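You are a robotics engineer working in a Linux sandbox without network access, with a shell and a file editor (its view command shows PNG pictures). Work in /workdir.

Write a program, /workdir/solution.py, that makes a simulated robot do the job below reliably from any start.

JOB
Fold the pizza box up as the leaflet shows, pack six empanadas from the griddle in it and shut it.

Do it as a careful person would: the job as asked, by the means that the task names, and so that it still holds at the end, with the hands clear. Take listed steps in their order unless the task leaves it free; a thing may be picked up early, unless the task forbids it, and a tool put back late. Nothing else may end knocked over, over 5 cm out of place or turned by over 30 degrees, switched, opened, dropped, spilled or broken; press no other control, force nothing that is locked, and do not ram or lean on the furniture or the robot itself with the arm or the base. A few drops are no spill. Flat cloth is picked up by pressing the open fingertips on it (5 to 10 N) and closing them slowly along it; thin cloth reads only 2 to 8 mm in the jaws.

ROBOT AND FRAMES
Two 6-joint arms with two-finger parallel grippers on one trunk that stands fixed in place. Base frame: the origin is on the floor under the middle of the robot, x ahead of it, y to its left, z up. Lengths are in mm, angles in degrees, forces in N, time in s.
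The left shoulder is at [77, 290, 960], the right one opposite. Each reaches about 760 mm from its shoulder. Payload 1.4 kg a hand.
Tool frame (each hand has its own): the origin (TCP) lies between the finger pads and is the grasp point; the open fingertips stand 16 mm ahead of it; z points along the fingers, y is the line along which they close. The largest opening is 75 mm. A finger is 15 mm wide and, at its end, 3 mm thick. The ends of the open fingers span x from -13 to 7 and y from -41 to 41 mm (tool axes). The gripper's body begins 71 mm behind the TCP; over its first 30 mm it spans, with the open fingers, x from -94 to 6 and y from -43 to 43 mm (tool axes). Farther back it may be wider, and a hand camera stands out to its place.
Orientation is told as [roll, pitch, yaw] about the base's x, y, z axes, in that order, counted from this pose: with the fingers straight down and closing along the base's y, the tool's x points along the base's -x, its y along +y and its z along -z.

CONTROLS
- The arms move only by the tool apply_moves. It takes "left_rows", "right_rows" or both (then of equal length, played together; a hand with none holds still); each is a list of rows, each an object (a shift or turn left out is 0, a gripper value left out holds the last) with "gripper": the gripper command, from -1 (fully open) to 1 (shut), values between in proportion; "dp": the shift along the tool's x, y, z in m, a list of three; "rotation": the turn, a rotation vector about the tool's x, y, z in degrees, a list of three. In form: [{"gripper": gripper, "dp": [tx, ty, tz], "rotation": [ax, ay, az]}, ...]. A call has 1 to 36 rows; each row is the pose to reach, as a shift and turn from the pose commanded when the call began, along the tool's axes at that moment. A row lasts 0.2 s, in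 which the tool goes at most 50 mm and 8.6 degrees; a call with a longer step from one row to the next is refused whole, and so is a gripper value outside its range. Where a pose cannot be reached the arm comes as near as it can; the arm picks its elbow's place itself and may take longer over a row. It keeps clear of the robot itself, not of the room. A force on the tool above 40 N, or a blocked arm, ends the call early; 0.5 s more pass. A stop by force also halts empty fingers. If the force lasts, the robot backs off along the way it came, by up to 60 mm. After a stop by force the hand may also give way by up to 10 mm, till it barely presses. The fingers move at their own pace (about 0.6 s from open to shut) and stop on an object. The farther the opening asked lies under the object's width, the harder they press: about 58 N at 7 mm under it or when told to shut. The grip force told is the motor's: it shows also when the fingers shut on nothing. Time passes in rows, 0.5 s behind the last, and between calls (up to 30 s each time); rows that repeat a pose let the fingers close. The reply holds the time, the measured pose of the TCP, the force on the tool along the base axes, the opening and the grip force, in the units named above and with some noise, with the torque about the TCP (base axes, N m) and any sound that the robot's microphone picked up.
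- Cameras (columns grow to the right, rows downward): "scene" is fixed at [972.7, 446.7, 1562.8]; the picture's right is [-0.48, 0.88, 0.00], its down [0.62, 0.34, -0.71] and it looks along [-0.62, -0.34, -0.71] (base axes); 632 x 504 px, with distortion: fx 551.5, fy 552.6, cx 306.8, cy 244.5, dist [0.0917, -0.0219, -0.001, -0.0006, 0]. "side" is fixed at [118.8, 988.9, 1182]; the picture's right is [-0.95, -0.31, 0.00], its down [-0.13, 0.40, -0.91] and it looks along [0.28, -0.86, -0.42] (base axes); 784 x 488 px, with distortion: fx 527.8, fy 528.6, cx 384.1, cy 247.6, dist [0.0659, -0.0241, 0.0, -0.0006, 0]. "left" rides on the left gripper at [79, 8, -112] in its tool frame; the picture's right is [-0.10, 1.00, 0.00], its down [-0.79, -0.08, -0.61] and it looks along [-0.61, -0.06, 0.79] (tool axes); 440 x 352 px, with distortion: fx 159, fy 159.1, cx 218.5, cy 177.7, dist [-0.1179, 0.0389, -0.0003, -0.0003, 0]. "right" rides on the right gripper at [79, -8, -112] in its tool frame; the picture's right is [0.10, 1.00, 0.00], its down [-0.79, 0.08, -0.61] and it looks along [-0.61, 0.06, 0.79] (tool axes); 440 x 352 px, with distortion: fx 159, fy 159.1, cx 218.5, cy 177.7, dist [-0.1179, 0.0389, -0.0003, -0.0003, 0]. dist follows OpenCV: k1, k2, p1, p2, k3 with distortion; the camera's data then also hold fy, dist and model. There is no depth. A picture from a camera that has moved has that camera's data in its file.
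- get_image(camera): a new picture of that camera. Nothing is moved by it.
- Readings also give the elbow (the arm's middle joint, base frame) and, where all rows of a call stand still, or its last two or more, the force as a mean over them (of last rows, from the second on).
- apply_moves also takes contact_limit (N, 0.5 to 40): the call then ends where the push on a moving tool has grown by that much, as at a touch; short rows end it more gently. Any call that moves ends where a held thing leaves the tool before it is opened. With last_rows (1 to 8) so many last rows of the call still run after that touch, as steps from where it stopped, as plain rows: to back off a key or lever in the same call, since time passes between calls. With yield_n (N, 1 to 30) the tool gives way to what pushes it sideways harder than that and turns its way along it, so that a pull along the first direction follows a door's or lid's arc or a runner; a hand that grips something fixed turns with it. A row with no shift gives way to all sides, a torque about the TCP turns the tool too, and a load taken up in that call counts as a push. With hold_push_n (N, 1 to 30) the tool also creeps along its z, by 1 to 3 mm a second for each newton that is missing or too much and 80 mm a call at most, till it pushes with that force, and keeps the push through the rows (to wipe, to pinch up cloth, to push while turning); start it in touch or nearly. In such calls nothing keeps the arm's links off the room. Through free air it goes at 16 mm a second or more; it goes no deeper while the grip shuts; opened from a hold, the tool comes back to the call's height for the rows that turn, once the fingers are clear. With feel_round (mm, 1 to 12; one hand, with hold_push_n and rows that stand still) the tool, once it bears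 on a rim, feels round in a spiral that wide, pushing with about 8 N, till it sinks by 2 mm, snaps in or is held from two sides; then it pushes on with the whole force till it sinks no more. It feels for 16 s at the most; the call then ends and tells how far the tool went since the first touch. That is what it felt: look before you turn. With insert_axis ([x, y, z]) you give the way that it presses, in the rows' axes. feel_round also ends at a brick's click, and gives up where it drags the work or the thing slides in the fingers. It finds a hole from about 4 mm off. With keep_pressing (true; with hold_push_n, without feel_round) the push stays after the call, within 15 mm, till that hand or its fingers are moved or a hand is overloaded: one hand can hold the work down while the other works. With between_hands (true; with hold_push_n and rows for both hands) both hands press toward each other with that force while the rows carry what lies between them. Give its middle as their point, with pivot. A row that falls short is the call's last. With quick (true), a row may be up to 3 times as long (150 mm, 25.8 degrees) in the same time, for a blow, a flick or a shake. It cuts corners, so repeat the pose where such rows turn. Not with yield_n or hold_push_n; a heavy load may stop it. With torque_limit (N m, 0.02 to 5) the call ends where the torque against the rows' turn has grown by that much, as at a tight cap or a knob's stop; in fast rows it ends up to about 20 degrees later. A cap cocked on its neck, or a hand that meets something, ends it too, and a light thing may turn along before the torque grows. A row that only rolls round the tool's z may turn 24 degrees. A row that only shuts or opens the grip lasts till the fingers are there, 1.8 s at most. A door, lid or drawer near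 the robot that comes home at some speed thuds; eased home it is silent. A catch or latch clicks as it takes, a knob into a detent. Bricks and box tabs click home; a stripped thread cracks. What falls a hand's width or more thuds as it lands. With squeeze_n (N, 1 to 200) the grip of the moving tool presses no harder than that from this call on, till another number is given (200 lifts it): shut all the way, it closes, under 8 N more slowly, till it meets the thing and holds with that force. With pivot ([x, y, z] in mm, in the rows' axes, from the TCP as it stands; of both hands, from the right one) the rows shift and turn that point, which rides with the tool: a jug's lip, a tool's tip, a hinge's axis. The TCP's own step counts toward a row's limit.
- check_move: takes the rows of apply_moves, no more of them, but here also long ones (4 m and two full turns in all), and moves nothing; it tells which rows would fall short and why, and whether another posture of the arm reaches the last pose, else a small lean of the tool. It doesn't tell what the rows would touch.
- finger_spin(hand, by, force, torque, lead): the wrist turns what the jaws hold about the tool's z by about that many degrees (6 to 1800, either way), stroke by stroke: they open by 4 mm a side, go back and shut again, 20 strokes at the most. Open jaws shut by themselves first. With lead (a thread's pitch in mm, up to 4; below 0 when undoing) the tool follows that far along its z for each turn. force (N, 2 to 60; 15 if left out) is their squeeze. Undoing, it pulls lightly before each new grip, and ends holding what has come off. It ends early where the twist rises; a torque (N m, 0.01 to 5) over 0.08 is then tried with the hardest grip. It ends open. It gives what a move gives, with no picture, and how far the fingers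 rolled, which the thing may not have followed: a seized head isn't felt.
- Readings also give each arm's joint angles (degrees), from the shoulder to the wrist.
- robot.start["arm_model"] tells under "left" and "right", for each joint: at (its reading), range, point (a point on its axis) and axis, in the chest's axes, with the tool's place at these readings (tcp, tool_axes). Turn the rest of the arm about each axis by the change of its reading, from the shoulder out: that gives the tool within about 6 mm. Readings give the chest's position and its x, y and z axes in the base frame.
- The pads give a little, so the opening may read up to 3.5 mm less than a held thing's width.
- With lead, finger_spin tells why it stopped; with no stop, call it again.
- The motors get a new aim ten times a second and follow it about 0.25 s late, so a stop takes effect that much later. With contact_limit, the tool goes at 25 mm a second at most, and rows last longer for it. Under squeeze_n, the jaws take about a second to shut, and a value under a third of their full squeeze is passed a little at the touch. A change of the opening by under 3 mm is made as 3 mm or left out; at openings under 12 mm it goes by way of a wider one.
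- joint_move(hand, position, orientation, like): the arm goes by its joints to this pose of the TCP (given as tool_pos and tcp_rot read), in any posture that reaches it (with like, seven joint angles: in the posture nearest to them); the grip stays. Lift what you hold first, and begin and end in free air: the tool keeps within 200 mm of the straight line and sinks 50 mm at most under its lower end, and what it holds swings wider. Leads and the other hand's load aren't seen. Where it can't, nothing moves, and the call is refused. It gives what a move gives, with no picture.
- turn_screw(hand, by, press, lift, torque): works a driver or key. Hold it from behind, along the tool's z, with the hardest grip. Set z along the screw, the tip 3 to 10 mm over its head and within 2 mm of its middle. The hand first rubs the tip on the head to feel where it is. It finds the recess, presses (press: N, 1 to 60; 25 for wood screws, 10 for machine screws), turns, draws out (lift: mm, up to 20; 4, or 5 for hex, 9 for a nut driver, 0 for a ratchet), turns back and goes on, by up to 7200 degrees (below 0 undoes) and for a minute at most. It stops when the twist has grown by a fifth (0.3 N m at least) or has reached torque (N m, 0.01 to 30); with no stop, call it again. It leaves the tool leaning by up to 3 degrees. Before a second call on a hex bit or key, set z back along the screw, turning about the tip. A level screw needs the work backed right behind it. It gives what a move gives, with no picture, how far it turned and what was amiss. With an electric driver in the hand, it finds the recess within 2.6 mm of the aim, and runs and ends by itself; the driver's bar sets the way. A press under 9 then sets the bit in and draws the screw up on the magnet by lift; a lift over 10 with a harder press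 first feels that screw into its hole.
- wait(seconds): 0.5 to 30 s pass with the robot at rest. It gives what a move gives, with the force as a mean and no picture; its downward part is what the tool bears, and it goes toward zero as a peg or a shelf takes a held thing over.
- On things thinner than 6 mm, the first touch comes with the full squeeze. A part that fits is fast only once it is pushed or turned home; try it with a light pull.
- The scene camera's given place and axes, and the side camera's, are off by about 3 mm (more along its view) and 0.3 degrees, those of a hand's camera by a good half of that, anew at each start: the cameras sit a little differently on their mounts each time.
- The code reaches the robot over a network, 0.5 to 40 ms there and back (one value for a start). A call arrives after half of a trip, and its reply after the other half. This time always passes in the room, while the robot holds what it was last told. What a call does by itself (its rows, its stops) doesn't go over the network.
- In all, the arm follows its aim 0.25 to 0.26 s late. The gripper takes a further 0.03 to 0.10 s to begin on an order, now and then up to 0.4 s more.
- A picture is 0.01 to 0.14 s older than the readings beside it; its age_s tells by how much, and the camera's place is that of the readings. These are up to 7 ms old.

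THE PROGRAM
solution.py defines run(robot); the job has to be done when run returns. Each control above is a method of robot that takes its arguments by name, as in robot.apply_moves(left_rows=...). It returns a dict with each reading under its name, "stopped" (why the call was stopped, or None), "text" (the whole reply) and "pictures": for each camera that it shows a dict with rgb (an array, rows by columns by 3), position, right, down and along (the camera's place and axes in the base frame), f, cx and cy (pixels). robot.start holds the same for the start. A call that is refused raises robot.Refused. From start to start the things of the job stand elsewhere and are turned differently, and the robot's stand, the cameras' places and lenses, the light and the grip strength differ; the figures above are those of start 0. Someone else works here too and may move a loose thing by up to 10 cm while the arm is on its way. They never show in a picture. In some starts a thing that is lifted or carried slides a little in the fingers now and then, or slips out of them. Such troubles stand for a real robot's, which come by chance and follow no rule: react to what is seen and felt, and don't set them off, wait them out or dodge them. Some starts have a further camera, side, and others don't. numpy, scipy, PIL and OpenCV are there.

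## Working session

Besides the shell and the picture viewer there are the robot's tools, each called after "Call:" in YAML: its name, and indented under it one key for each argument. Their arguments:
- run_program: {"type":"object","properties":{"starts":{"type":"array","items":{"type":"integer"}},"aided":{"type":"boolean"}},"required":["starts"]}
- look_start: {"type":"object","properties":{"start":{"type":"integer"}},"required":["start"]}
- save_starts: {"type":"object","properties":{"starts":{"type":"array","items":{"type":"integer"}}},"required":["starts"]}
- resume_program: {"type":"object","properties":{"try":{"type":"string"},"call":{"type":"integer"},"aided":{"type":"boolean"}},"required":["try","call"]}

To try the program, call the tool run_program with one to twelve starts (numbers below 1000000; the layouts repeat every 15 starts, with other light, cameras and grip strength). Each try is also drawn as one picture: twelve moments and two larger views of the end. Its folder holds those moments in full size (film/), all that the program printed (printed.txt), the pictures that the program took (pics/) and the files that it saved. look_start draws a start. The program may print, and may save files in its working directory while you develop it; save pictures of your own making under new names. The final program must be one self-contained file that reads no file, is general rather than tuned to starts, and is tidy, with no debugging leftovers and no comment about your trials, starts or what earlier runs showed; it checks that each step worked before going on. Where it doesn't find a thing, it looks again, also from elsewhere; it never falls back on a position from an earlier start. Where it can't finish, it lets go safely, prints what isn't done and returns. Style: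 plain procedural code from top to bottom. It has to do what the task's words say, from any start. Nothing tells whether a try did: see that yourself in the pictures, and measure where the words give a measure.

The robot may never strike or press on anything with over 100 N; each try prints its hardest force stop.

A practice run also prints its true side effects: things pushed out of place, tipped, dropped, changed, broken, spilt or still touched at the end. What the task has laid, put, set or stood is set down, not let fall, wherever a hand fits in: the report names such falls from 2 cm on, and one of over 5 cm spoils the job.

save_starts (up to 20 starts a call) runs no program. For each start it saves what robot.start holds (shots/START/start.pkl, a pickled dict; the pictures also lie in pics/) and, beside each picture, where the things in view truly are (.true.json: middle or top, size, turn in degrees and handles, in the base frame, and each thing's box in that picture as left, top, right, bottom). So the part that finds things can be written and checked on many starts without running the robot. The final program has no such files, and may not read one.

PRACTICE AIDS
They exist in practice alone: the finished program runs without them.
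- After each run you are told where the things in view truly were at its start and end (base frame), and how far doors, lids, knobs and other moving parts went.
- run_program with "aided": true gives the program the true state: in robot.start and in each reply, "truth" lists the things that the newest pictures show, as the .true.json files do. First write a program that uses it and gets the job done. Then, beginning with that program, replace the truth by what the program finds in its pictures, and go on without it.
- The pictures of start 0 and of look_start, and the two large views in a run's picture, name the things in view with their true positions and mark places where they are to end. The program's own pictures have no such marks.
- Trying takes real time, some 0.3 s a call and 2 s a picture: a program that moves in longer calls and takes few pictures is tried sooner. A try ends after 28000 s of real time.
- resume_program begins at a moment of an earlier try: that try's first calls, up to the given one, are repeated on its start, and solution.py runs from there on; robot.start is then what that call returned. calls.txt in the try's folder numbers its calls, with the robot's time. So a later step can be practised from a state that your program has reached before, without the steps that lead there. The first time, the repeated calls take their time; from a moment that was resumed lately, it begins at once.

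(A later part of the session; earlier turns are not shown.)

```bash
cd /workdir; cat dev/gr.py; cat dev/empx.py
```

```text
import re,glob,sys,collections,os
rows=collections.defaultdict(list)
for f in sorted(glob.glob('/workdir/runs/11[12]*/log.txt')):
    d=os.path.dirname(f); T={int(l.split()[0]):float(l.split()[1]) for l in open(d+'/calls.txt') if l[0].isdigit()}
    seq=[]
    for l in open(f):
        if l.startswith('== pack_one'): seq=[]
        m=re.match(r'(\d+) pack_one/close_gently:\d+ r.* w(\d+)/(\d+)',l)
        if m:
            n=int(m[1]); seq.append((int(m[2]),int(m[3]),round(T[n]-T[n-1],1)))
            if len(seq)%2==0: rows[(43.5, 42.3, 41.2, 40.3, 39.4, 38.4, 37.2)[len(seq)//2-1]].append((seq[-2],seq[-1]))
for k,v in rows.items():
    print(k,len(v),sorted(collections.Counter(b[0] for a,b in v).items()),'T',sorted(collections.Counter(b[2] for a,b in v).items()),'F',sorted(collections.Counter(b[1] for a,b in v).items()))
    print('   odd',[(a,b) for a,b in v if b[0]<k-1.9 or b[1]>6])
from w import *
def truth_e(): return [t for t in D['T'] if t['name']=='empanada']
def g(w):
    call('apply_moves',right_rows=[dict(gripper=1-w/37.5)],squeeze_n=7.9); return '%.1f/%.1f'%(opening('right'),S['reply']['right_grasp_force'])
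def close2():
    k=D['k']; w0=(52,62,55)[k%3]; out=[]
    for i in range(6):
        g(w0); a=g(41); dwell(.5); b='%.1f/%.1f'%(opening('right'),S['reply']['right_grasp_force']); out.append(b+('!' if S['reply']['stopped'] else ''))
    plog('RES grips',w0,'z%.0f'%tip_of('right')[2],*out)
    if S['reply']['right_grasp_force']<1.5: _close()
_close=main.close_gently; main.close_gently=close2
def collect():
    travel('left', at((0, 260, 150), ori(), 0))
    calibrate('right', views_from_front()); park('left')
    es=sorted(empanadas_from(views_over_griddle(-200)),key=lambda e:e[1]); plog('RES seen',*['%.2f'%e[0] for e in es])
    es=sorted(sorted(es,key=lambda e:-e[0])[:6],key=lambda e:e[1])
    for D['k'],(e,slot) in enumerate(zip(es,SLOTS)):
        try:
            P,h,p=grip_for(e,33 if slot[0]>0 else 44); plog('RES pick',np.round(e[1:]),p,'room %.0f'%room(joints_for('right',at(P,ori(h,0,p)))[0]))
            if D['k']==5: slot=to_box(vec(420,max(-440,min(x[2] for x in es)-95),740))[:2]; slot=vec(slot[0],slot[1]) if p>-33 else SLOTS[5]
            main.pack_one(e,slot); main.snap('right'); wait=dwell(.5); b=D['truth']['box']
            U=[((np.array(t['centre'][:2])-b[:2])@rz(b[3])[:2,:2]-slot,t) for t in truth_e()]; d,t=min(U,key=lambda x:np.hypot(*x[0])); plog('RES put',np.round(d),round((t['yaw']-b[3]+90)%180-90),t['centre'][2])
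        except Trouble as e: plog('!!',e); back_off()
    plog('RES left',empanadas_from(views_over_griddle(-200)))
    plog('RES box',[(round(e[0],2),np.round(place_in_box(e))) for e in empanadas_from([(view_of((0,0,-30),ori(0,0,0),75),S['x'][:2],110),(at((40,0,170),ori(0,0,-8),75),S['x'][:2],110)][1:])])
```

```bash
cd /workdir && python3 dev/gr.py; for s in 5 6 8; do echo "--- $s"; grep -n "close_gently" runs/112_start$s/log.txt | awk '{print $1,$2,$(NF-1),$NF}' | tr '\n' ';' | cut -c1-2500; echo; done; cat src/c_motion.py
```

```text
43.5 110 [(42, 1), (43, 48), (44, 38), (45, 23)] T [(0.9, 28), (1.0, 21), (1.1, 43), (1.2, 17), (1.3, 1)] F [(0, 97), (1, 12), (4, 1)]
   odd []
42.3 110 [(37, 2), (38, 1), (40, 3), (41, 15), (42, 36), (43, 48), (44, 5)] T [(0.9, 17), (1.0, 23), (1.1, 44), (1.2, 22), (1.3, 1), (1.4, 1), (1.5, 2)] F [(0, 54), (1, 28), (2, 6), (3, 7), (4, 6), (5, 4), (7, 1), (8, 1), (22, 1), (23, 1), (27, 1)]
   odd [((52, 0, 0.7), (42, 8, 1.0)), ((52, 0, 0.9), (41, 7, 1.0)), ((52, 0, 1.0), (40, 3, 1.1)), ((52, 0, 0.9), (40, 4, 1.1)), ((52, 0, 0.9), (38, 27, 1.0)), ((52, 0, 0.8), (40, 3, 1.1)), ((52, 0, 1.0), (37, 23, 0.9)), ((52, 0, 0.8), (37, 22, 0.9))]
41.2 95 [(40, 45), (41, 45), (42, 3), (43, 2)] T [(1.1, 37), (1.2, 22), (1.3, 8), (1.4, 11), (1.5, 10), (1.6, 4), (1.8, 1), (1.9, 2)] F [(0, 7), (2, 9), (3, 34), (4, 32), (5, 11), (8, 1), (10, 1)]
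   odd [((52, 0, 1.0), (42, 8, 1.3)), ((52, 0, 0.7), (41, 10, 1.2))]
40.3 21 [(39, 2), (40, 10), (41, 9)] T [(1.1, 5), (1.2, 6), (1.3, 5), (1.5, 2), (1.6, 2), (1.7, 1)] F [(0, 5), (3, 8), (4, 5), (5, 1), (8, 1), (10, 1)]
   odd [((52, 0, 0.9), (40, 10, 1.2)), ((52, 0, 0.9), (39, 8, 1.6))]
39.4 7 [(39, 3), (40, 4)] T [(1.1, 1), (1.2, 1), (1.3, 4), (1.6, 1)] F [(0, 5), (8, 1), (12, 1)]
   odd [((52, 0, 0.9), (39, 8, 1.6)), ((52, 0, 0.9), (40, 12, 1.2))]
38.4 5 [(37, 1), (38, 1), (39, 2), (40, 1)] T [(1.3, 1), (1.5, 1), (1.6, 2), (1.7, 1)] F [(0, 3), (2, 1), (4, 1)]
   odd []
37.2 4 [(36, 1), (37, 2), (39, 1)] T [(1.4, 1), (1.5, 1), (1.6, 1), (1.7, 1)] F [(0, 1), (1, 1), (3, 1), (4, 1)]
   odd []
--- 5
767:540 pack_one/close_gently:1473 F[1,1,-2] w52/0;768:541 pack_one/close_gently:1473 F[2,1,-2] w43/1;769:542 pack_one/close_gently:1474 769:542 pack_one/close_gently:1474;770:543 pack_one/close_gently:1473 F[1,1,-2] w52/0;771:544 pack_one/close_gently:1473 F[2,1,-2] w42/2;772:545 pack_one/close_gently:1474 772:545 pack_one/close_gently:1474;773:546 pack_one/close_gently:1473 F[1,1,-2] w52/0;774:547 pack_one/close_gently:1473 F[1,1,-2] w40/4;775:548 pack_one/close_gently:1474 775:548 pack_one/close_gently:1474;790:563 pack_one/close_gently:1473 F[-1,-2,-1] w52/0;791:564 pack_one/close_gently:1473 F[-2,-2,-1] w42/4;792:565 pack_one/close_gently:1474 792:565 pack_one/close_gently:1474;793:566 pack_one/close_gently:1473 F[-2,-1,-1] w52/0;794:567 pack_one/close_gently:1473 F[-1,-3,-1] w41/4;795:568 pack_one/close_gently:1474 795:568 pack_one/close_gently:1474;810:583 pack_one/close_gently:1473 F[1,-1,-1] w52/0;811:584 pack_one/close_gently:1473 F[1,0,-1] w43/0;812:585 pack_one/close_gently:1474 812:585 pack_one/close_gently:1474;813:586 pack_one/close_gently:1473 F[1,0,-1] w52/0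;814:587 pack_one/close_gently:1473 F[0,-1,-1] w40/4;815:588 pack_one/close_gently:1474 815:588 pack_one/close_gently:1474;816:589 pack_one/close_gently:1473 F[0,0,-1] w52/0;817:590 pack_one/close_gently:1473 F[1,0,-1] w40/4;818:591 pack_one/close_gently:1474 818:591 pack_one/close_gently:1474;833:606 pack_one/close_gently:1473 F[-1,-2,-1] w53/0;834:607 pack_one/close_gently:1473 F[1,-1,-1] w43/0;835:608 pack_one/close_gently:1474 835:608 pack_one/close_gently:1474;836:609 pack_one/close_gently:1473 F[0,-1,-1] w52/0;837:610 pack_one/close_gently:1473 F[1,-1,-1] w43/0;838:611 pack_one/close_gently:1474 838:611 pack_one/close_gently:1474;839:612 pack_one/close_gently:1473 F[1,-1,-1] w52/0;840:613 pack_one/close_gently:1473 F[1,0,0] w41/3;841:614 pack_one/close_gently:1474 841:614 pack_one/close_gently:1474;856:629 pack_one/close_gently:1473 F[-2,0,-2] w52/0;857:630 pack_one/close_gently:1473 F[-1,-1,-2] w45/0;858:631 pack_one/close_gently:1474 858:631 pack_one/close_gently:1474;859:632 pack_one/close_gently:1473 F[-1,0,-2] w52/0;860:633 pack_one/close_gently:1473 F[-1,0,-2] w38/27;861:634 pack_one/close_gently:1474 861:634 pack_one/close_gently:1474;862:635 pack_one/close_gently:1473 F[-1,0,-2] w52/0;863:636 pack_one/close_gently:1473 F[0,0,-2] w42/0;864:637 pack_one/close_gently:1474 864:637 pack_one/close_gently:1474;865:638 pack_one/close_gently:1473 F[0,0,-2] w52/0;866:639 pack_one/cl

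--- 6
679:477 pack_one/close_gently:1473 F[2,1,-5] w51/0;680:478 pack_one/close_gently:1473 F[1,1,-5] w44/0;681:479 pack_one/close_gently:1474 681:479 pack_one/close_gently:1474;682:480 pack_one/close_gently:1473 F[1,1,-5] w52/0;683:481 pack_one/close_gently:1473 F[2,1,-5] w42/1;684:482 pack_one/close_gently:1474 684:482 pack_one/close_gently:1474;685:483 pack_one/close_gently:1473 F[2,1,-4] w52/0;686:484 pack_one/close_gently:1473 F[2,1,-5] w40/4;687:485 pack_one/close_gently:1474 687:485 pack_one/close_gently:1474;702:500 pack_one/close_gently:1473 F[0,0,-5] w53/0;703:501 pack_one/close_gently:1473 F[0,0,-4] w43/0;704:502 pack_one/close_gently:1474 704:502 pack_one/close_gently:1474;705:503 pack_one/close_gently:1473 F[0,0,-5] w52/0;706:504 pack_one/close_gently:1473 F[1,0,-5] w43/0;707:505 pack_one/close_gently:1474 707:505 pack_one/close_gently:1474;708:506 pack_one/close_gently:1473 F[1,0,-5] w52/0;709:507 pack_one/close_gently:1473 F[1,0,-5] w41/2;710:508 pack_one/close_gently:1474 710:508 pack_one/close_gently:1474;711:509 pack_one/close_gently:1473 F[0,0,-5] w52/0;712:510 pack_one/close_gently:1473 F[0,0,-5] w41/4;713:511 pack_one/close_gently:1474 713:511 pack_one/close_gently:1474;728:526 pack_one/close_gently:1473 F[1,-1,-1] w52/0;729:527 pack_one/close_gently:1473 F[1,-1,-2] w43/0;730:528 pack_one/close_gently:1474 730:528 pack_one/close_gently:1474;731:529 pack_one/close_gently:1473 F[0,-1,-2] w52/0;732:530 pack_one/close_gently:1473 F[0,-1,-2] w41/3;733:531 pack_one/close_gently:1474 733:531 pack_one/close_gently:1474;734:532 pack_one/close_gently:1473 F[0,-1,-2] w52/0;735:533 pack_one/close_gently:1473 F[1,-1,-1] w40/4;736:534 pack_one/close_gently:1474 736:534 pack_one/close_gently:1474;751:549 pack_one/close_gently:1473 F[-1,-1,-2] w54/0;752:550 pack_one/close_gently:1473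 F[-1,-1,-2] w45/0;753:551 pack_one/close_gently:1474 753:551 pack_one/close_gently:1474;754:552 pack_one/close_gently:1473 F[-1,-1,-2] w52/0;755:553 pack_one/close_gently:1473 F[-1,-1,-2] w40/3;756:554 pack_one/close_gently:1474 756:554 pack_one/close_gently:1474;771:569 pack_one/close_gently:1473 F[3,1,-1] w53/0;772:570 pack_one/close_gently:1473 F[2,0,-1] w43/1;773:571 pack_one/close_gently:1474 773:571 pack_one/close_gently:1474;774:572 pack_one/close_gently:1473 F[1,0,-1] w52/0;775:573 pack_one/close_gently:1473 F[3,0,-1] w42/1;776:574 pack_one/close_gently:1474 776:574 pack_one/close_gently:1474;777:575 pack_one/close_gently:1473 F[3,0,-1] w52/0;778:576 pack_one/close_gent

--- 8
678:482 pack_one/close_gently:1473 F[2,1,-2] w51/0;679:483 pack_one/close_gently:1473 F[2,1,-2] w44/0;680:484 pack_one/close_gently:1474 680:484 pack_one/close_gently:1474;681:485 pack_one/close_gently:1473 F[2,1,-2] w52/0;682:486 pack_one/close_gently:1473 F[2,0,-2] w42/1;683:487 pack_one/close_gently:1474 683:487 pack_one/close_gently:1474;684:488 pack_one/close_gently:1473 F[2,1,-1] w52/0;685:489 pack_one/close_gently:1473 F[3,0,-1] w41/2;686:490 pack_one/close_gently:1474 686:490 pack_one/close_gently:1474;687:491 pack_one/close_gently:1473 F[2,1,-1] w52/0;688:492 pack_one/close_gently:1473 F[2,1,-1] w41/3;689:493 pack_one/close_gently:1474 689:493 pack_one/close_gently:1474;690:494 pack_one/close_gently:1473 F[1,1,-1] w52/0;691:495 pack_one/close_gently:1473 F[2,1,-1] w40/12;692:496 pack_one/close_gently:1474 692:496 pack_one/close_gently:1474;710:514 pack_one/close_gently:1473 F[1,0,-3] w53/0;711:515 pack_one/close_gently:1473 F[1,-1,-1] w44/0;712:516 pack_one/close_gently:1474 712:516 pack_one/close_gently:1474;713:517 pack_one/close_gently:1473 F[1,1,-2] w52/0;714:518 pack_one/close_gently:1473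 F[1,1,-1] w43/0;715:519 pack_one/close_gently:1474 715:519 pack_one/close_gently:1474;716:520 pack_one/close_gently:1473 F[0,0,-2] w52/0;717:521 pack_one/close_gently:1473 F[1,1,-2] w41/3;718:522 pack_one/close_gently:1474 718:522 pack_one/close_gently:1474;719:523 pack_one/close_gently:1473 F[2,1,-2] w52/0;720:524 pack_one/close_gently:1473 F[1,0,-2] w41/3;721:525 pack_one/close_gently:1474 721:525 pack_one/close_gently:1474;736:540 pack_one/close_gently:1473 F[2,0,-1] w52/0;737:541 pack_one/close_gently:1473 F[1,0,-1] w43/1;738:542 pack_one/close_gently:1474 738:542 pack_one/close_gently:1474;739:543 pack_one/close_gently:1473 F[1,0,-1] w52/0;740:544 pack_one/close_gently:1473 F[1,0,-1] w37/22;741:545 pack_one/close_gently:1474 741:545 pack_one/close_gently:1474;742:546 pack_one/close_gently:1473 F[1,1,-1] w52/0;743:547 pack_one/close_gently:1473 F[1,0,-1] w42/0;744:548 pack_one/close_gently:1474 744:548 pack_one/close_gently:1474;745:549 pack_one/close_gently:1473 F[0,0,-1] w52/0;746:550 pack_one/close_gently:1473 F[2,1,-1] w40/0;747:551 pack_one/close_gently:1474 747:551 pack_one/close_gently:1474;748:552 pack_one/close_gently:1473 F[1,0,-1] w52/0;749:553 pack_one/close_gently:1473 F[2,1,-1] w39/0;750:554 pack_one/close_gently:1474 750:554 pack_one/close_gently:1474;751:555 pack_one/close_gently:1473 F[2,1,-1] w52/0;752:556 pack_one/close_gently:1473 F[2


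# ---------------------------------------------------------------- moving

def at(tip, R, w=None, finger=0, ask=None, push=(0, 0, 0), other=(0, 0, 0)):
    """A waypoint in the box frame: this finger's tip (0: the middle) at opening w, bearing on what
    it touches with push, and the other finger with other. ask is the opening ordered, if not w."""
    return dict(tip=np.array(tip, float), R=R, w=w, finger=finger, ask=w if ask is None else ask,
                push=np.array(push, float), other=np.array(other, float))


def landing(way):
    """Waypoints that come down slowly onto this one, so that the touch is no blow."""
    return [dict(way, tip=way['tip'] + height * UP, push=0 * UP, other=0 * UP) for height in (15, 8, 4, 1, -2)] + [way]


def joints_for(hand, way):
    """The joint readings at a waypoint, and the lag that makes its forces."""
    c, B = box_frame()
    R = B @ way['R']
    near, far = (R @ [0, s * way['finger'] * (way['w'] or 0) / 2, TIP] for s in (1, -1))
    q = inverse(hand, *reading_for(hand, c + B @ way['tip'] - near, R))
    push, other = B @ way['push'], B @ way['other']
    return q, lag_for(hand, q, push + other, (np.cross(near, push) + np.cross(far, other)) / 1000)


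def reaches(hand, *ways, spare=2):
    return all(room(joints_for(hand, way)[0]) > spare for way in ways)


def aim_at(hand, way, extra):
    q, lag = joints_for(hand, way)
    if room(q) < -4:
        raise Trouble('out of reach of the %s arm' % hand)
    lag = lag + extra
    lag *= min(1, MOST_LAG / max(abs(lag).max(), 1e-6))
    return (*forward(hand, np.clip(q + lag, LOW, HIGH)), way['ask'])


def in_steps(start, aims, step, turn):
    rows, (p0, R0) = [], start
    for p, R, ask in aims:
        swing = turn_of(R0.T @ R)
        n = int(max(1, np.ceil(np.linalg.norm(p - p0) / step), np.ceil(np.linalg.norm(swing) / turn)))
        rows += [(p0 + (p - p0) * i / n, R0 @ turned(swing * i / n), ask) for i in range(1, n + 1)]
        p0, R0 = p, R
    return rows


def row_from(start, p, R, ask):
    row = dict(dp=(start[1].T @ (p - start[0]) / 1000).tolist(), rotation=turn_of(start[1].T @ R).tolist())
    if ask is not None:
        row['gripper'] = float(np.clip(1 - ask / 37.5, -1, 1))
    return row


def call(control, **arguments):
    """Use a control of the robot. Returns why it stopped early, if it did."""
    try:
        reply = S['reply'] = getattr(S['robot'], control)(**arguments)
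    except S['robot'].Refused as refusal:
        return 'refused: %s' % refusal
    S['clicks'] += sum(line.count('click') for line in reply['text'].split('\n') if 'heard' in line)
    return reply['stopped'] or ('a move fell short' if 'out of reach' in reply['text'] else None)


def take_aim(hand, p, R):
    """A stop leaves it unknown where a loaded hand is aimed, so give it its aim outright."""
    angles = Rotation.from_matrix(R @ FINGERS_DOWN).as_euler('xyz', degrees=True)
    for _ in range(3):
        if not call('joint_move', hand=hand, position=p.tolist(), orientation=angles.tolist(),
                    like=S['reply'][hand + '_joint angles']):
            S['aim'][hand] = p, R
            return
    S['aim'][hand] = read_pose(hand)


def play(aims, step=30, turn=7, carry_on=lambda: True, **options):
    """Drive the hands through their aims. Card that slips from the pads stops a call: carry on."""
    paths = {hand: in_steps(S['aim'][hand], aims[hand], step, turn) for hand in aims}
    count, done, slips = max(map(len, paths.values())), 0, 0
    paths = {hand: path + path[-1:] * (count - len(path)) for hand, path in paths.items()}
    while done < count:
        rows = {hand + '_rows': [row_from(S['aim'][hand], *row) for row in path[done:done + 36]]
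                for hand, path in paths.items()}
        stopped = call('apply_moves', **rows, **options)
        if not stopped:
            done = min(count, done + 36)
            S['aim'].update({hand: path[done - 1][:2] for hand, path in paths.items()})
        elif 'left the tool' in stopped and carry_on() and slips < 8:
            row = re.search(r'row (\d+)', stopped)
            slips, done = slips + 1, min(count, done + (int(row.group(1)) if row else 36)) - 1
            for hand in sorted(HANDS, key=paths.__contains__):
                take_aim(hand, *(paths[hand][done][:2] if hand in paths else S['aim'][hand]))
        else:
            S['aim'].update({hand: read_pose(hand) for hand in HANDS})
            raise Trouble(stopped)


def move(hand, *ways, **options):
    play({hand: [aim_at(hand, way, 0) for way in ways]}, **options)


def press_on(hand, way, gain=.5, **options):
    """Move against a load of unknown size, adding the lag that earlier such moves have left."""
    play({hand: [aim_at(hand, way, S['lag'])]}, **options)
    behind = joints_for(hand, way)[0] - inverse(hand, *read_pose(hand))
    S['lag'] = np.clip(S['lag'] + gain * behind, -MOST_LAG, MOST_LAG)
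    return tip_of(hand, way['finger']) - way['tip']


def set_jaws(hand, w):
    play({hand: [(*S['aim'][hand], w)]})


def dwell(seconds):
    call('wait', seconds=seconds)


def travel(hand, way, **options):
    """Go straight through free air, turning the hand the way round that its joints allow."""
    p0, R0 = S['aim'][hand]
    p1, R1, ask = aim_at(hand, way, 0)
    q0, q1, aims = inverse(hand, p0, R0), inverse(hand, p1, R1), []
    n = int(max(1, np.ceil(np.linalg.norm(p1 - p0) / 40), np.ceil(abs(q1 - q0).max() / 6.5)))
    for s in np.arange(1, n + 1) / n:
        q = inverse(hand, p0 + (p1 - p0) * s, forward(hand, q0 + (q1 - q0) * s)[1])
        aims.append((*forward(hand, np.clip(q, LOW, HIGH)), ask))
    play({hand: aims + aims[-1:]}, step=48, turn=8.4, **options)


def travel_if_free(hand, way):
    """Go there as far as reach and the other arm allow."""
    try:
        if reaches(hand, way):
            travel(hand, way)
    except Trouble:
        take_aim(hand, *read_pose(hand))


def in_room(p, R, w=None, **more):
    """A waypoint given in the base frame."""
    return at(to_box(np.array(p, float)), box_frame()[1].T @ R, w, **more)


def leaning(hand, tip, lean, heading):
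    """Tool axes in the box frame, the fingers leaning away from the shoulder to reach farther."""
    d = np.array(tip, float) - to_box(SHOULDER[hand])
    away = atan(d[1], d[0])
    return rz(away) @ ry(-lean) @ rz(heading - away) @ FINGERS_DOWN


def parked(hand):
    return in_room((270, -SIGN[hand] * 450, S['x'][2] + 230), ori(0, 0, -10), 75)


def park(hand):
    travel(hand, parked(hand))


def in_jaws(hand):
    """Whether the shut jaws hold card."""
    return 1 < opening(hand) < 8
```

```bash
cd /workdir && cat dev/w.py; cat src/d_survey.py src/z_run.py; cat dev/gx.py
```

```text
"dev wrapper: logging against the truth, saved shots, checkpoints"
import sys,os,time,pickle,copy,traceback; sys.path[:0]=['/workdir']
import numpy as np, main
from main import *
np.set_printoptions(precision=1,suppress=True,linewidth=220)
LOG=open('log.txt','w',buffering=1); T0=time.time(); D=dict(n=0,truth={},prev={},shots=[],emp=[],grid=None)
def plog(*a): print(*a,file=LOG)
SHORT={'left side':'LS','right side':'RS','left front ear':'LFE','right front ear':'RFE','left back ear':'LBE','right back ear':'RBE','front wall':'FW','wall top':'WT','inner wall':'IW','back wall':'BW','lid':'LID','left lid wing':'LW','right lid wing':'RW','lid flap':'LF'}
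def absorb(r):
    T=r.get('truth')
    if not T: return
    D['T']=T
    for t in T:
        if t['name']=='pizza box': D['truth']['box']=(*[round(a) for a in t['centre']],round(t['yaw']),round(t['tilt']))
        elif 'now' in t and t['name'][10:] in SHORT: D['truth'][SHORT[t['name'][10:]]]=int(round(t['now']))
def changes():
    s=' '.join('%s=%s'%(k,str(v).replace(' ','')) for k,v in D['truth'].items() if D['prev'].get(k,0)!=v); D['prev'].update(D['truth']); return s
class Spy:
    def __init__(s,r): s.r=r; s.start=r.start; s.Refused=r.Refused
    def __getattr__(s,k):
        def f(**a):
            D['n']+=1; r=getattr(s.r,k)(**a); absorb(r)
            if k=='get_image': D['last']=D['n']; return r
            who=[fr.name for fr in traceback.extract_stack() if fr.filename.endswith(('main.py','solution.py','crx.py')) and fr.name not in('play','move','call','press_on','dwell','run')]
            line=[fr.lineno for fr in traceback.extract_stack() if fr.filename.endswith(('main.py','solution.py','crx.py')) and fr.name not in('play','move','call','press_on','dwell','travel')]
            old=S['reply']; S['reply']=r; t='%d %s:%s '%(D['n'],'/'.join(who[-2:]),line[-1] if line else '')
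            for h in HANDS:
                if h+'_rows' in a:
                    q=inverse(h,*read_pose(h)); p,R,P,A=links(h,q); J=np.c_[np.cross(A,(p-P)/1000),A]
                    rw=a[h+'_rows'][-1]; p0,R0=S['aim'][h]; aim=(p0+R0@np.array(rw.get('dp',[0,0,0]))*1000,R0@turned(rw.get('rotation',[0,0,0])))
                    F=np.linalg.solve(J,SPRING*(inverse(h,*aim)-q))[:3]@box_frame()[1]; I=lambda x:str(np.round(x).astype(int).tolist()).replace(' ','')
                    t+='%s%s%s F%s w%.0f/%.0f '%(h[0],I(tip_of(h,-1)),I(tip_of(h,1)) if opening(h)>4 else '',I(F),opening(h),r[h+'_grasp_force'])
            S['reply']=old
            extra=[l.replace('approached as far as the arm can','')[:150] for l in r['text'].split('\n') if l and not l.startswith(('stops so far','clock','left_','right_','chest','left joints','right joints'))]
            plog(('.' if 'travel' in who and not extra else '')+t+changes(),*extra); return r
        return f
def keep(): return {k:copy.deepcopy(v) for k,v in S.items() if k not in('robot','reply')}
def lean(r): return {k:v for k,v in r.items() if k not in('pictures','arm_model')}
_snap=main.snap
def snap(name):
    s=_snap(name); s['n']=D['last']
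    D['shots'].append(dict(n=D['last'],name=name,pic={k:v for k,v in s['picture'].items() if k!='rgb'},reply=lean(S['reply']),x=S['x'].copy(),cov=S['cov'].astype(np.float64),truth=dict(D['truth']),T=D.get('T')))
    return s
main.snap=snap
_fit=main.fit
def fit(shot,*a,**k):
    r=_fit(shot,*a,**k); plog('.  fit',shot['name'],shot.get('n'),'%d/%d'%tuple(r),S['x'][:4]); return r
main.fit=fit
def report(tag=''):
    b=D['truth'].get('box'); x=S['x']
    plog('>> %s t%.0f/%.0f'%(tag,S['reply']['clock'],time.time()-T0),'box %.0f,%.0f,%.0f'%tuple(x[[0,1,3]]),'err',np.round(x[[0,1,3]]-np.array(b)[[0,1,3]]) if b else None,
         ' '.join('%s %.0f(%s)'%(SHORT[n],angle(n),D['truth'].get(SHORT[n])) for n in CREASES if abs(angle(n)-D['truth'].get(SHORT[n],0))>3),changes())
def wrap(name,after=None):
    f=getattr(main,name)
    def g(*a,**k):
        if after is None: plog('==',name,*[x for x in a if isinstance(x,(str,int,float)) or (isinstance(x,np.ndarray) and x.size<4)],*[x['name'] for x in a if isinstance(x,dict) and 'name' in x],k or '')
        try: r=f(*a,**k)
        except Trouble as e: plog('!!',name,str(e)[:100]); raise
        if after: report('%s%s'%(name,'' if r is None or isinstance(r,(list,dict)) else ' -> %s'%(r,)))
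        return r
    setattr(main,name,g)
for n in('look','calibrate','find_blank'):
    if hasattr(main,n): wrap(n,True)
for n in getattr(main,'__dict__').copy():
    if n in 'fold_front shut_lid grip_side drag bring_to crack raise_flap squeeze shove fold_ear sweep_ear hold nudge_left_side crease_front raise_front roll_front pinch_front seat_tabs pack_one lift_lid swing_lid tuck back_off'.split(): wrap(n)
def mark(name):
    plog('MARK',name,D['n']); pickle.dump(dict(S=keep(),D={k:D[k] for k in('n','truth','prev')}),open('mark_%s.pkl'%name,'wb'))
def start(robot,resume=None):
    main.begin(Spy(robot)); absorb(robot.start)
    if resume and robot.start['clock']>1:
        import glob,re
        best=(1e9,)
        for f in glob.glob('/workdir/runs/%s*/log.txt'%resume):
            d=os.path.dirname(f); T={int(l.split()[0]):float(l.split()[1]) for l in open(d+'/calls.txt') if l[0].isdigit()}
            for name,n in re.findall(r'^MARK (\S+) (\d+)',open(f).read(),re.M):
                if int(n) in T:
                    m=pickle.load(open(d+'/mark_%s.pkl'%name,'rb'))
                    best=min(best,(abs(T[int(n)]-robot.start['clock'])+sum(np.linalg.norm(m['S']['aim'][h][0]-read_pose(h)[0]) for h in HANDS)/20,d,name,n))
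        plog('RESUME',best); d=pickle.load(open(best[1]+'/mark_%s.pkl'%best[2],'rb')); S.update(d['S']); S.setdefault('unsure',[]); D.update(d['D']); return best[2]
def finish():
    pickle.dump(D['shots'],open('shots.pkl','wb')); pickle.dump(keep(),open('state.pkl','wb')); report('END')
ALL='find_blank survey fold_sides to_work_place fold_ears fold_front fold_lid_flaps pack shut_lid'.split()
def steps(robot,names,resume=None):
    at_=start(robot,resume)
    if at_ in names: names=names[names.index(at_)+1:]
    try:
        for n in names:
            main.persist(getattr(main,n)) if isinstance(n,str) else n()
            if isinstance(n,str): mark(n)
    except Exception as e:
        plog('!!!!',traceback.format_exc()[-600:] if not isinstance(e,Trouble) else e); print('FAILED',str(e)[:100])
    finish()


# ---------------------------------------------------------------- looking

def note_clear_table(shot):
    """Count for each spot of the table how often it was seen, and how often as bare wood."""
    brown, shown = from_above(shot, 'brown', 0)
    eye = camera_of(shot, S['x'])[0]
    shown &= np.linalg.norm(GRID - eye[:2], axis=-1) < 1.5 * (eye[2] - S['x'][2])
    card = np.zeros(MAP_SIZE, np.uint8)
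    for name, (R, t) in panel_frames(S['x']).items():
        corners = np.c_[PANELS[name][3], np.zeros(len(PANELS[name][3]))] @ R.T + t
        cv2.fillConvexPoly(card, np.rint((corners[:, 1::-1] - MAP_CORNER[::-1]) / CELL).astype(np.int32), 1)
    S['seen'] += shown
    S['bare'] += shown & ((brown > .36) | (cv2.dilate(card, np.ones((5, 5))) > 0))


def find_blank():
    """Search the first pictures for the flat blank, and look again if they don't show it."""
    shots = [shot_of(name, picture) for name, picture in S['reply']['pictures'].items()]
    S['fixed'] = [shot['name'] for shot in shots if shot['name'] not in HANDS]
    for attempt in range(3):
        fixed = [shot for shot in shots if shot['name'] in S['fixed']]
        believe(slice(0, 4), (420, 150, ROUGH_TABLE, 0), SPREAD[:4])
        search_pose(fixed + shots[-1:] * (attempt > 0), NAMES, 240, 90, 12)
        search_pose(fixed, NAMES, 16, 5, 4)
        found, of = np.sum([fit(shot) for shot in fixed], 0)
        if found > max(120, .45 * of):
            for shot in shots:
                if shot['name'] in HANDS:
                    fit(shot)
                note_clear_table(shot)
            S['near edge'] = outline_on_table()[:, 0].min()
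            return
        travel('left', in_room((300, 200 + 150 * attempt, ROUGH_TABLE + 280), ori(), 75))
        shots = [snap(name) for name in S['fixed'] + ['left']]
    raise Trouble('the flat box was not found')


def outline_on_table():
    frames, panel = panel_frames(S['x']), RIM[::6, 6].astype(int)
    return np.array([frames[NAMES[k]][0] @ p + frames[NAMES[k]][1] for k, p in zip(panel, RIM[::6, :3])])


def recognise(shots, loose, reach):
    """Find the box within reach of where it is believed, and each loose crease within its range."""
    x, cov = S['x'].copy(), S['cov'].copy()
    for name in CREASES:
        cov[CREASE[name], CREASE[name]] += 4 ** 2 if angle(name) > 4 and name not in S['locked'] else .2 ** 2
    S['cov'] = cov.copy()
    panels = [name for name in NAMES if name not in S['unsure']]
    firm = [name for name in panels if not any(name in carried_by(crease) for crease in loose)]
    if reach > 50:
        search_pose(shots, firm, reach, 36, 10)
    search_pose(shots, firm, min(reach, 50), min(reach, 50) / 4, 4)
    for shot in shots:
        fit(shot, firm)
    for name, (low, high) in loose.items():
        later = list(loose)[list(loose).index(name) + 1:]
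        search_crease(shots, name, low, high,
                      [n for n in carried_by(name) if not any(n in carried_by(crease) for crease in later)])
    guess, index = S['x'], [0, 1, 3] + [CREASE[name] for name in loose]
    S['x'], S['cov'] = x.copy(), cov.copy()
    believe(index, guess[index], [3, 3, 1] + [3] * len(loose))
    found, of = np.sum([fit(shot, panels) for shot in shots], 0)
    if found > (max(90, .54 * of) if reach > 50 else max(45, .68 * of)):
        return True
    S['x'], S['cov'] = x, cov
    return False


def look(hand, views, loose={}, reach=30):
    """Look at the box from these places. If it is not where it was, look from higher up and search."""
    shots = []
    for view in views:
        if reaches(hand, view):
            travel(hand, view)
            shots.append(snap(hand))
    if shots and recognise(shots, loose, reach):
        return
    for attempt in range(2):
        p, R = read_pose(hand)
        above = in_room((min(p[0], 400), p[1], max(p[2], S['x'][2] + 170 + 40 * attempt)), R)
        travel_if_free(hand, above)
        shots = shots[-2:] + [snap(name) for name in [hand] + S['fixed']]
        if recognise(shots[-1 - len(S['fixed']):], loose, 130) or recognise(shots, loose, 130):
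            return
    raise Trouble('the box was lost from sight')


def view_of(target, R, w=None):
    """A place from which the hand's camera has this point in the middle of its free view."""
    return at(np.array(target) + R @ vec(-15, 0, -75), R, w)


def calibrate(hand, views):
    """Look at the box from many postures, so that the arm's errors become known."""
    good = 0
    for view in views:
        if reaches(hand, view):
            travel(hand, view)
            shot = snap(hand)
            found, of = fit(shot)
            if found < .5 * of:
                look(hand, [view])
            elif hand == 'left':
                note_clear_table(shot)
            good += found > max(40, .6 * of)
    if good < 4:
        raise Trouble('the %s hand does not see the box well' % hand)


def views_over_blank():
    c, B = box_frame()
    for v, z, heading, roll, pitch in (
            (0, 150, 0, 0, 0), (-120, 100, 0, 0, -20), (-60, 100, -55, 0, -20), (-130, 110, -90, 0, 0),
            (40, 100, -90, 25, -5), (100, 100, -90, -25, 0), (260, 90, -80, 0, -5), (330, 110, -30, 0, -25),
            (350, 100, 0, 35, -20), (270, 100, 0, -35, -15), (330, 110, 60, 0, 0), (130, 100, 55, 0, -15),
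            (130, 90, 0, 0, 0)):
        p = c + B @ vec(0, v, z)
        yield in_room((np.clip(p[0] + 40 * cos(heading) - 20, 330, 430), p[1], p[2]), ori(heading, roll, pitch), 75)


def views_from_front():
    for tip, R in (((0, -200, 160), ori(0, 0, -15)), ((-40, -160, 120), ori(-30, 0, -15)),
                   ((20, -140, 110), ori(0, 40, -28)), ((20, -120, 120), ori(0, 0, -30)),
                   ((0, -100, 120), ori(50, 0, -35)), ((-50, -130, 110), ori(90, 15, -20)),
                   ((-40, -170, 130), ori(90, -15, 0)), ((0, -260, 110), ori(20, -10, -10)),
                   ((90, -280, 110), ori(0, 15, -30)), ((-20, -300, 110), ori(10, 25, 0))):
        yield at(tip, R, 75)


def survey():
    """Learn the left arm's errors, and how far each spot of the table is from the leaflet and the griddle."""
    park('right')
    calibrate('left', views_over_blank())
    taken = (S['bare'] < .3 * S['seen']) & ((GRID[..., 0] > 470) | ((GRID[..., 1] < 0) & (GRID[..., 0] > 320)))
    taken = cv2.morphologyEx(taken.astype(np.uint8), cv2.MORPH_OPEN, np.ones((5, 5)))
    taken = cv2.morphologyEx(taken, cv2.MORPH_CLOSE, np.ones((9, 9)))
    S['space'] = CELL * (cv2.distanceTransform(1 - taken, cv2.DIST_L2, 5) - cv2.distanceTransform(taken, cv2.DIST_L2, 5))


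# ---------------------------------------------------------------- the job

def begin(robot):
    S.clear()
    S.update(robot=robot, reply=robot.start, x=np.zeros(len(SPREAD)), cov=np.diag(SPREAD ** 2), clicks=0, locked=[], unsure=[],
             lag=np.zeros(6), seen=np.zeros(MAP_SIZE), bare=np.zeros(MAP_SIZE))
    S['aim'] = {hand: read_pose(hand) for hand in HANDS}
    S['x'][2] = ROUGH_TABLE


def persist(step):
    """Where a step goes wrong, take the hands away and go on with it from what is seen then."""
    for _ in range(3):
        try:
            return step()
        except Trouble:
            back_off()
            for hand in HANDS * 2:
                travel_if_free(hand, parked(hand))
    step()


def run(robot):
    begin(robot)
    steps = [(find_blank, 'finding the flat box'), (survey, 'looking over the table'), (fold_sides, 'folding up the sides'),
             (to_work_place, 'placing the box'), (fold_ears, 'folding in the ears'), (fold_front, 'locking the front wall'),
             (fold_lid_flaps, "folding up the lid's flaps"), (pack, 'packing the empanadas'), (shut_lid, 'shutting the lid')]
    for done, (step, _) in enumerate(steps):
        try:
            persist(step)
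        except Trouble as trouble:
            back_off()
            print('Stopped: %s. Not done: %s.' % (trouble, ', '.join(name for _, name in steps[done:])))
            return
    print('The box is folded, holds six empanadas and is shut.')
import time,numpy as np
def run(robot):
    f=open('log.txt','w',buffering=1)
    def g(w,**k):
        return robot.apply_moves(right_rows=[dict(gripper=1-w/37.5,**k)],squeeze_n=7.9)
    print(list(robot.get_image(camera='right').keys()),file=f)
    for w0,ask in ((52,42.3),(52,41),(52,43.5),(62,42.3)):
        for i in range(4):
            g(w0); r=robot.wait(seconds=.5); t0=r['clock']; out=['%.1f'%r['right_gripper_width']]
            r=g(ask,dp=[0,0,.001*(-1)**i]); out.append('%.2f:%.1f'%(r['clock']-t0,r['right_gripper_width']))
            for k in range(4):
                r=robot.wait(seconds=.5); out.append('%.2f:%.1f'%(r['clock']-t0,r['right_gripper_width']))
            print('dp',w0,ask,*out,file=f)
    for w0,ask in [(52,a) for a in (44,43.5,43,42.3,41.7,41,40.3,39.5)]+[(62,42.3),(62,41),(47,42.3),(47,41)]:
        out=[]
        for i in range(14):
            r=g(w0); t0=r['clock']; a=r['right_gripper_width']
            r=g(ask); b,t=r['right_gripper_width'],r['clock']-t0; r=robot.wait(seconds=.5)
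            out.append('%.0f>%.1f,%.1f(%.1f)'%(a,b,r['right_gripper_width'],t))
        print(w0,ask,*out,file=f)
```

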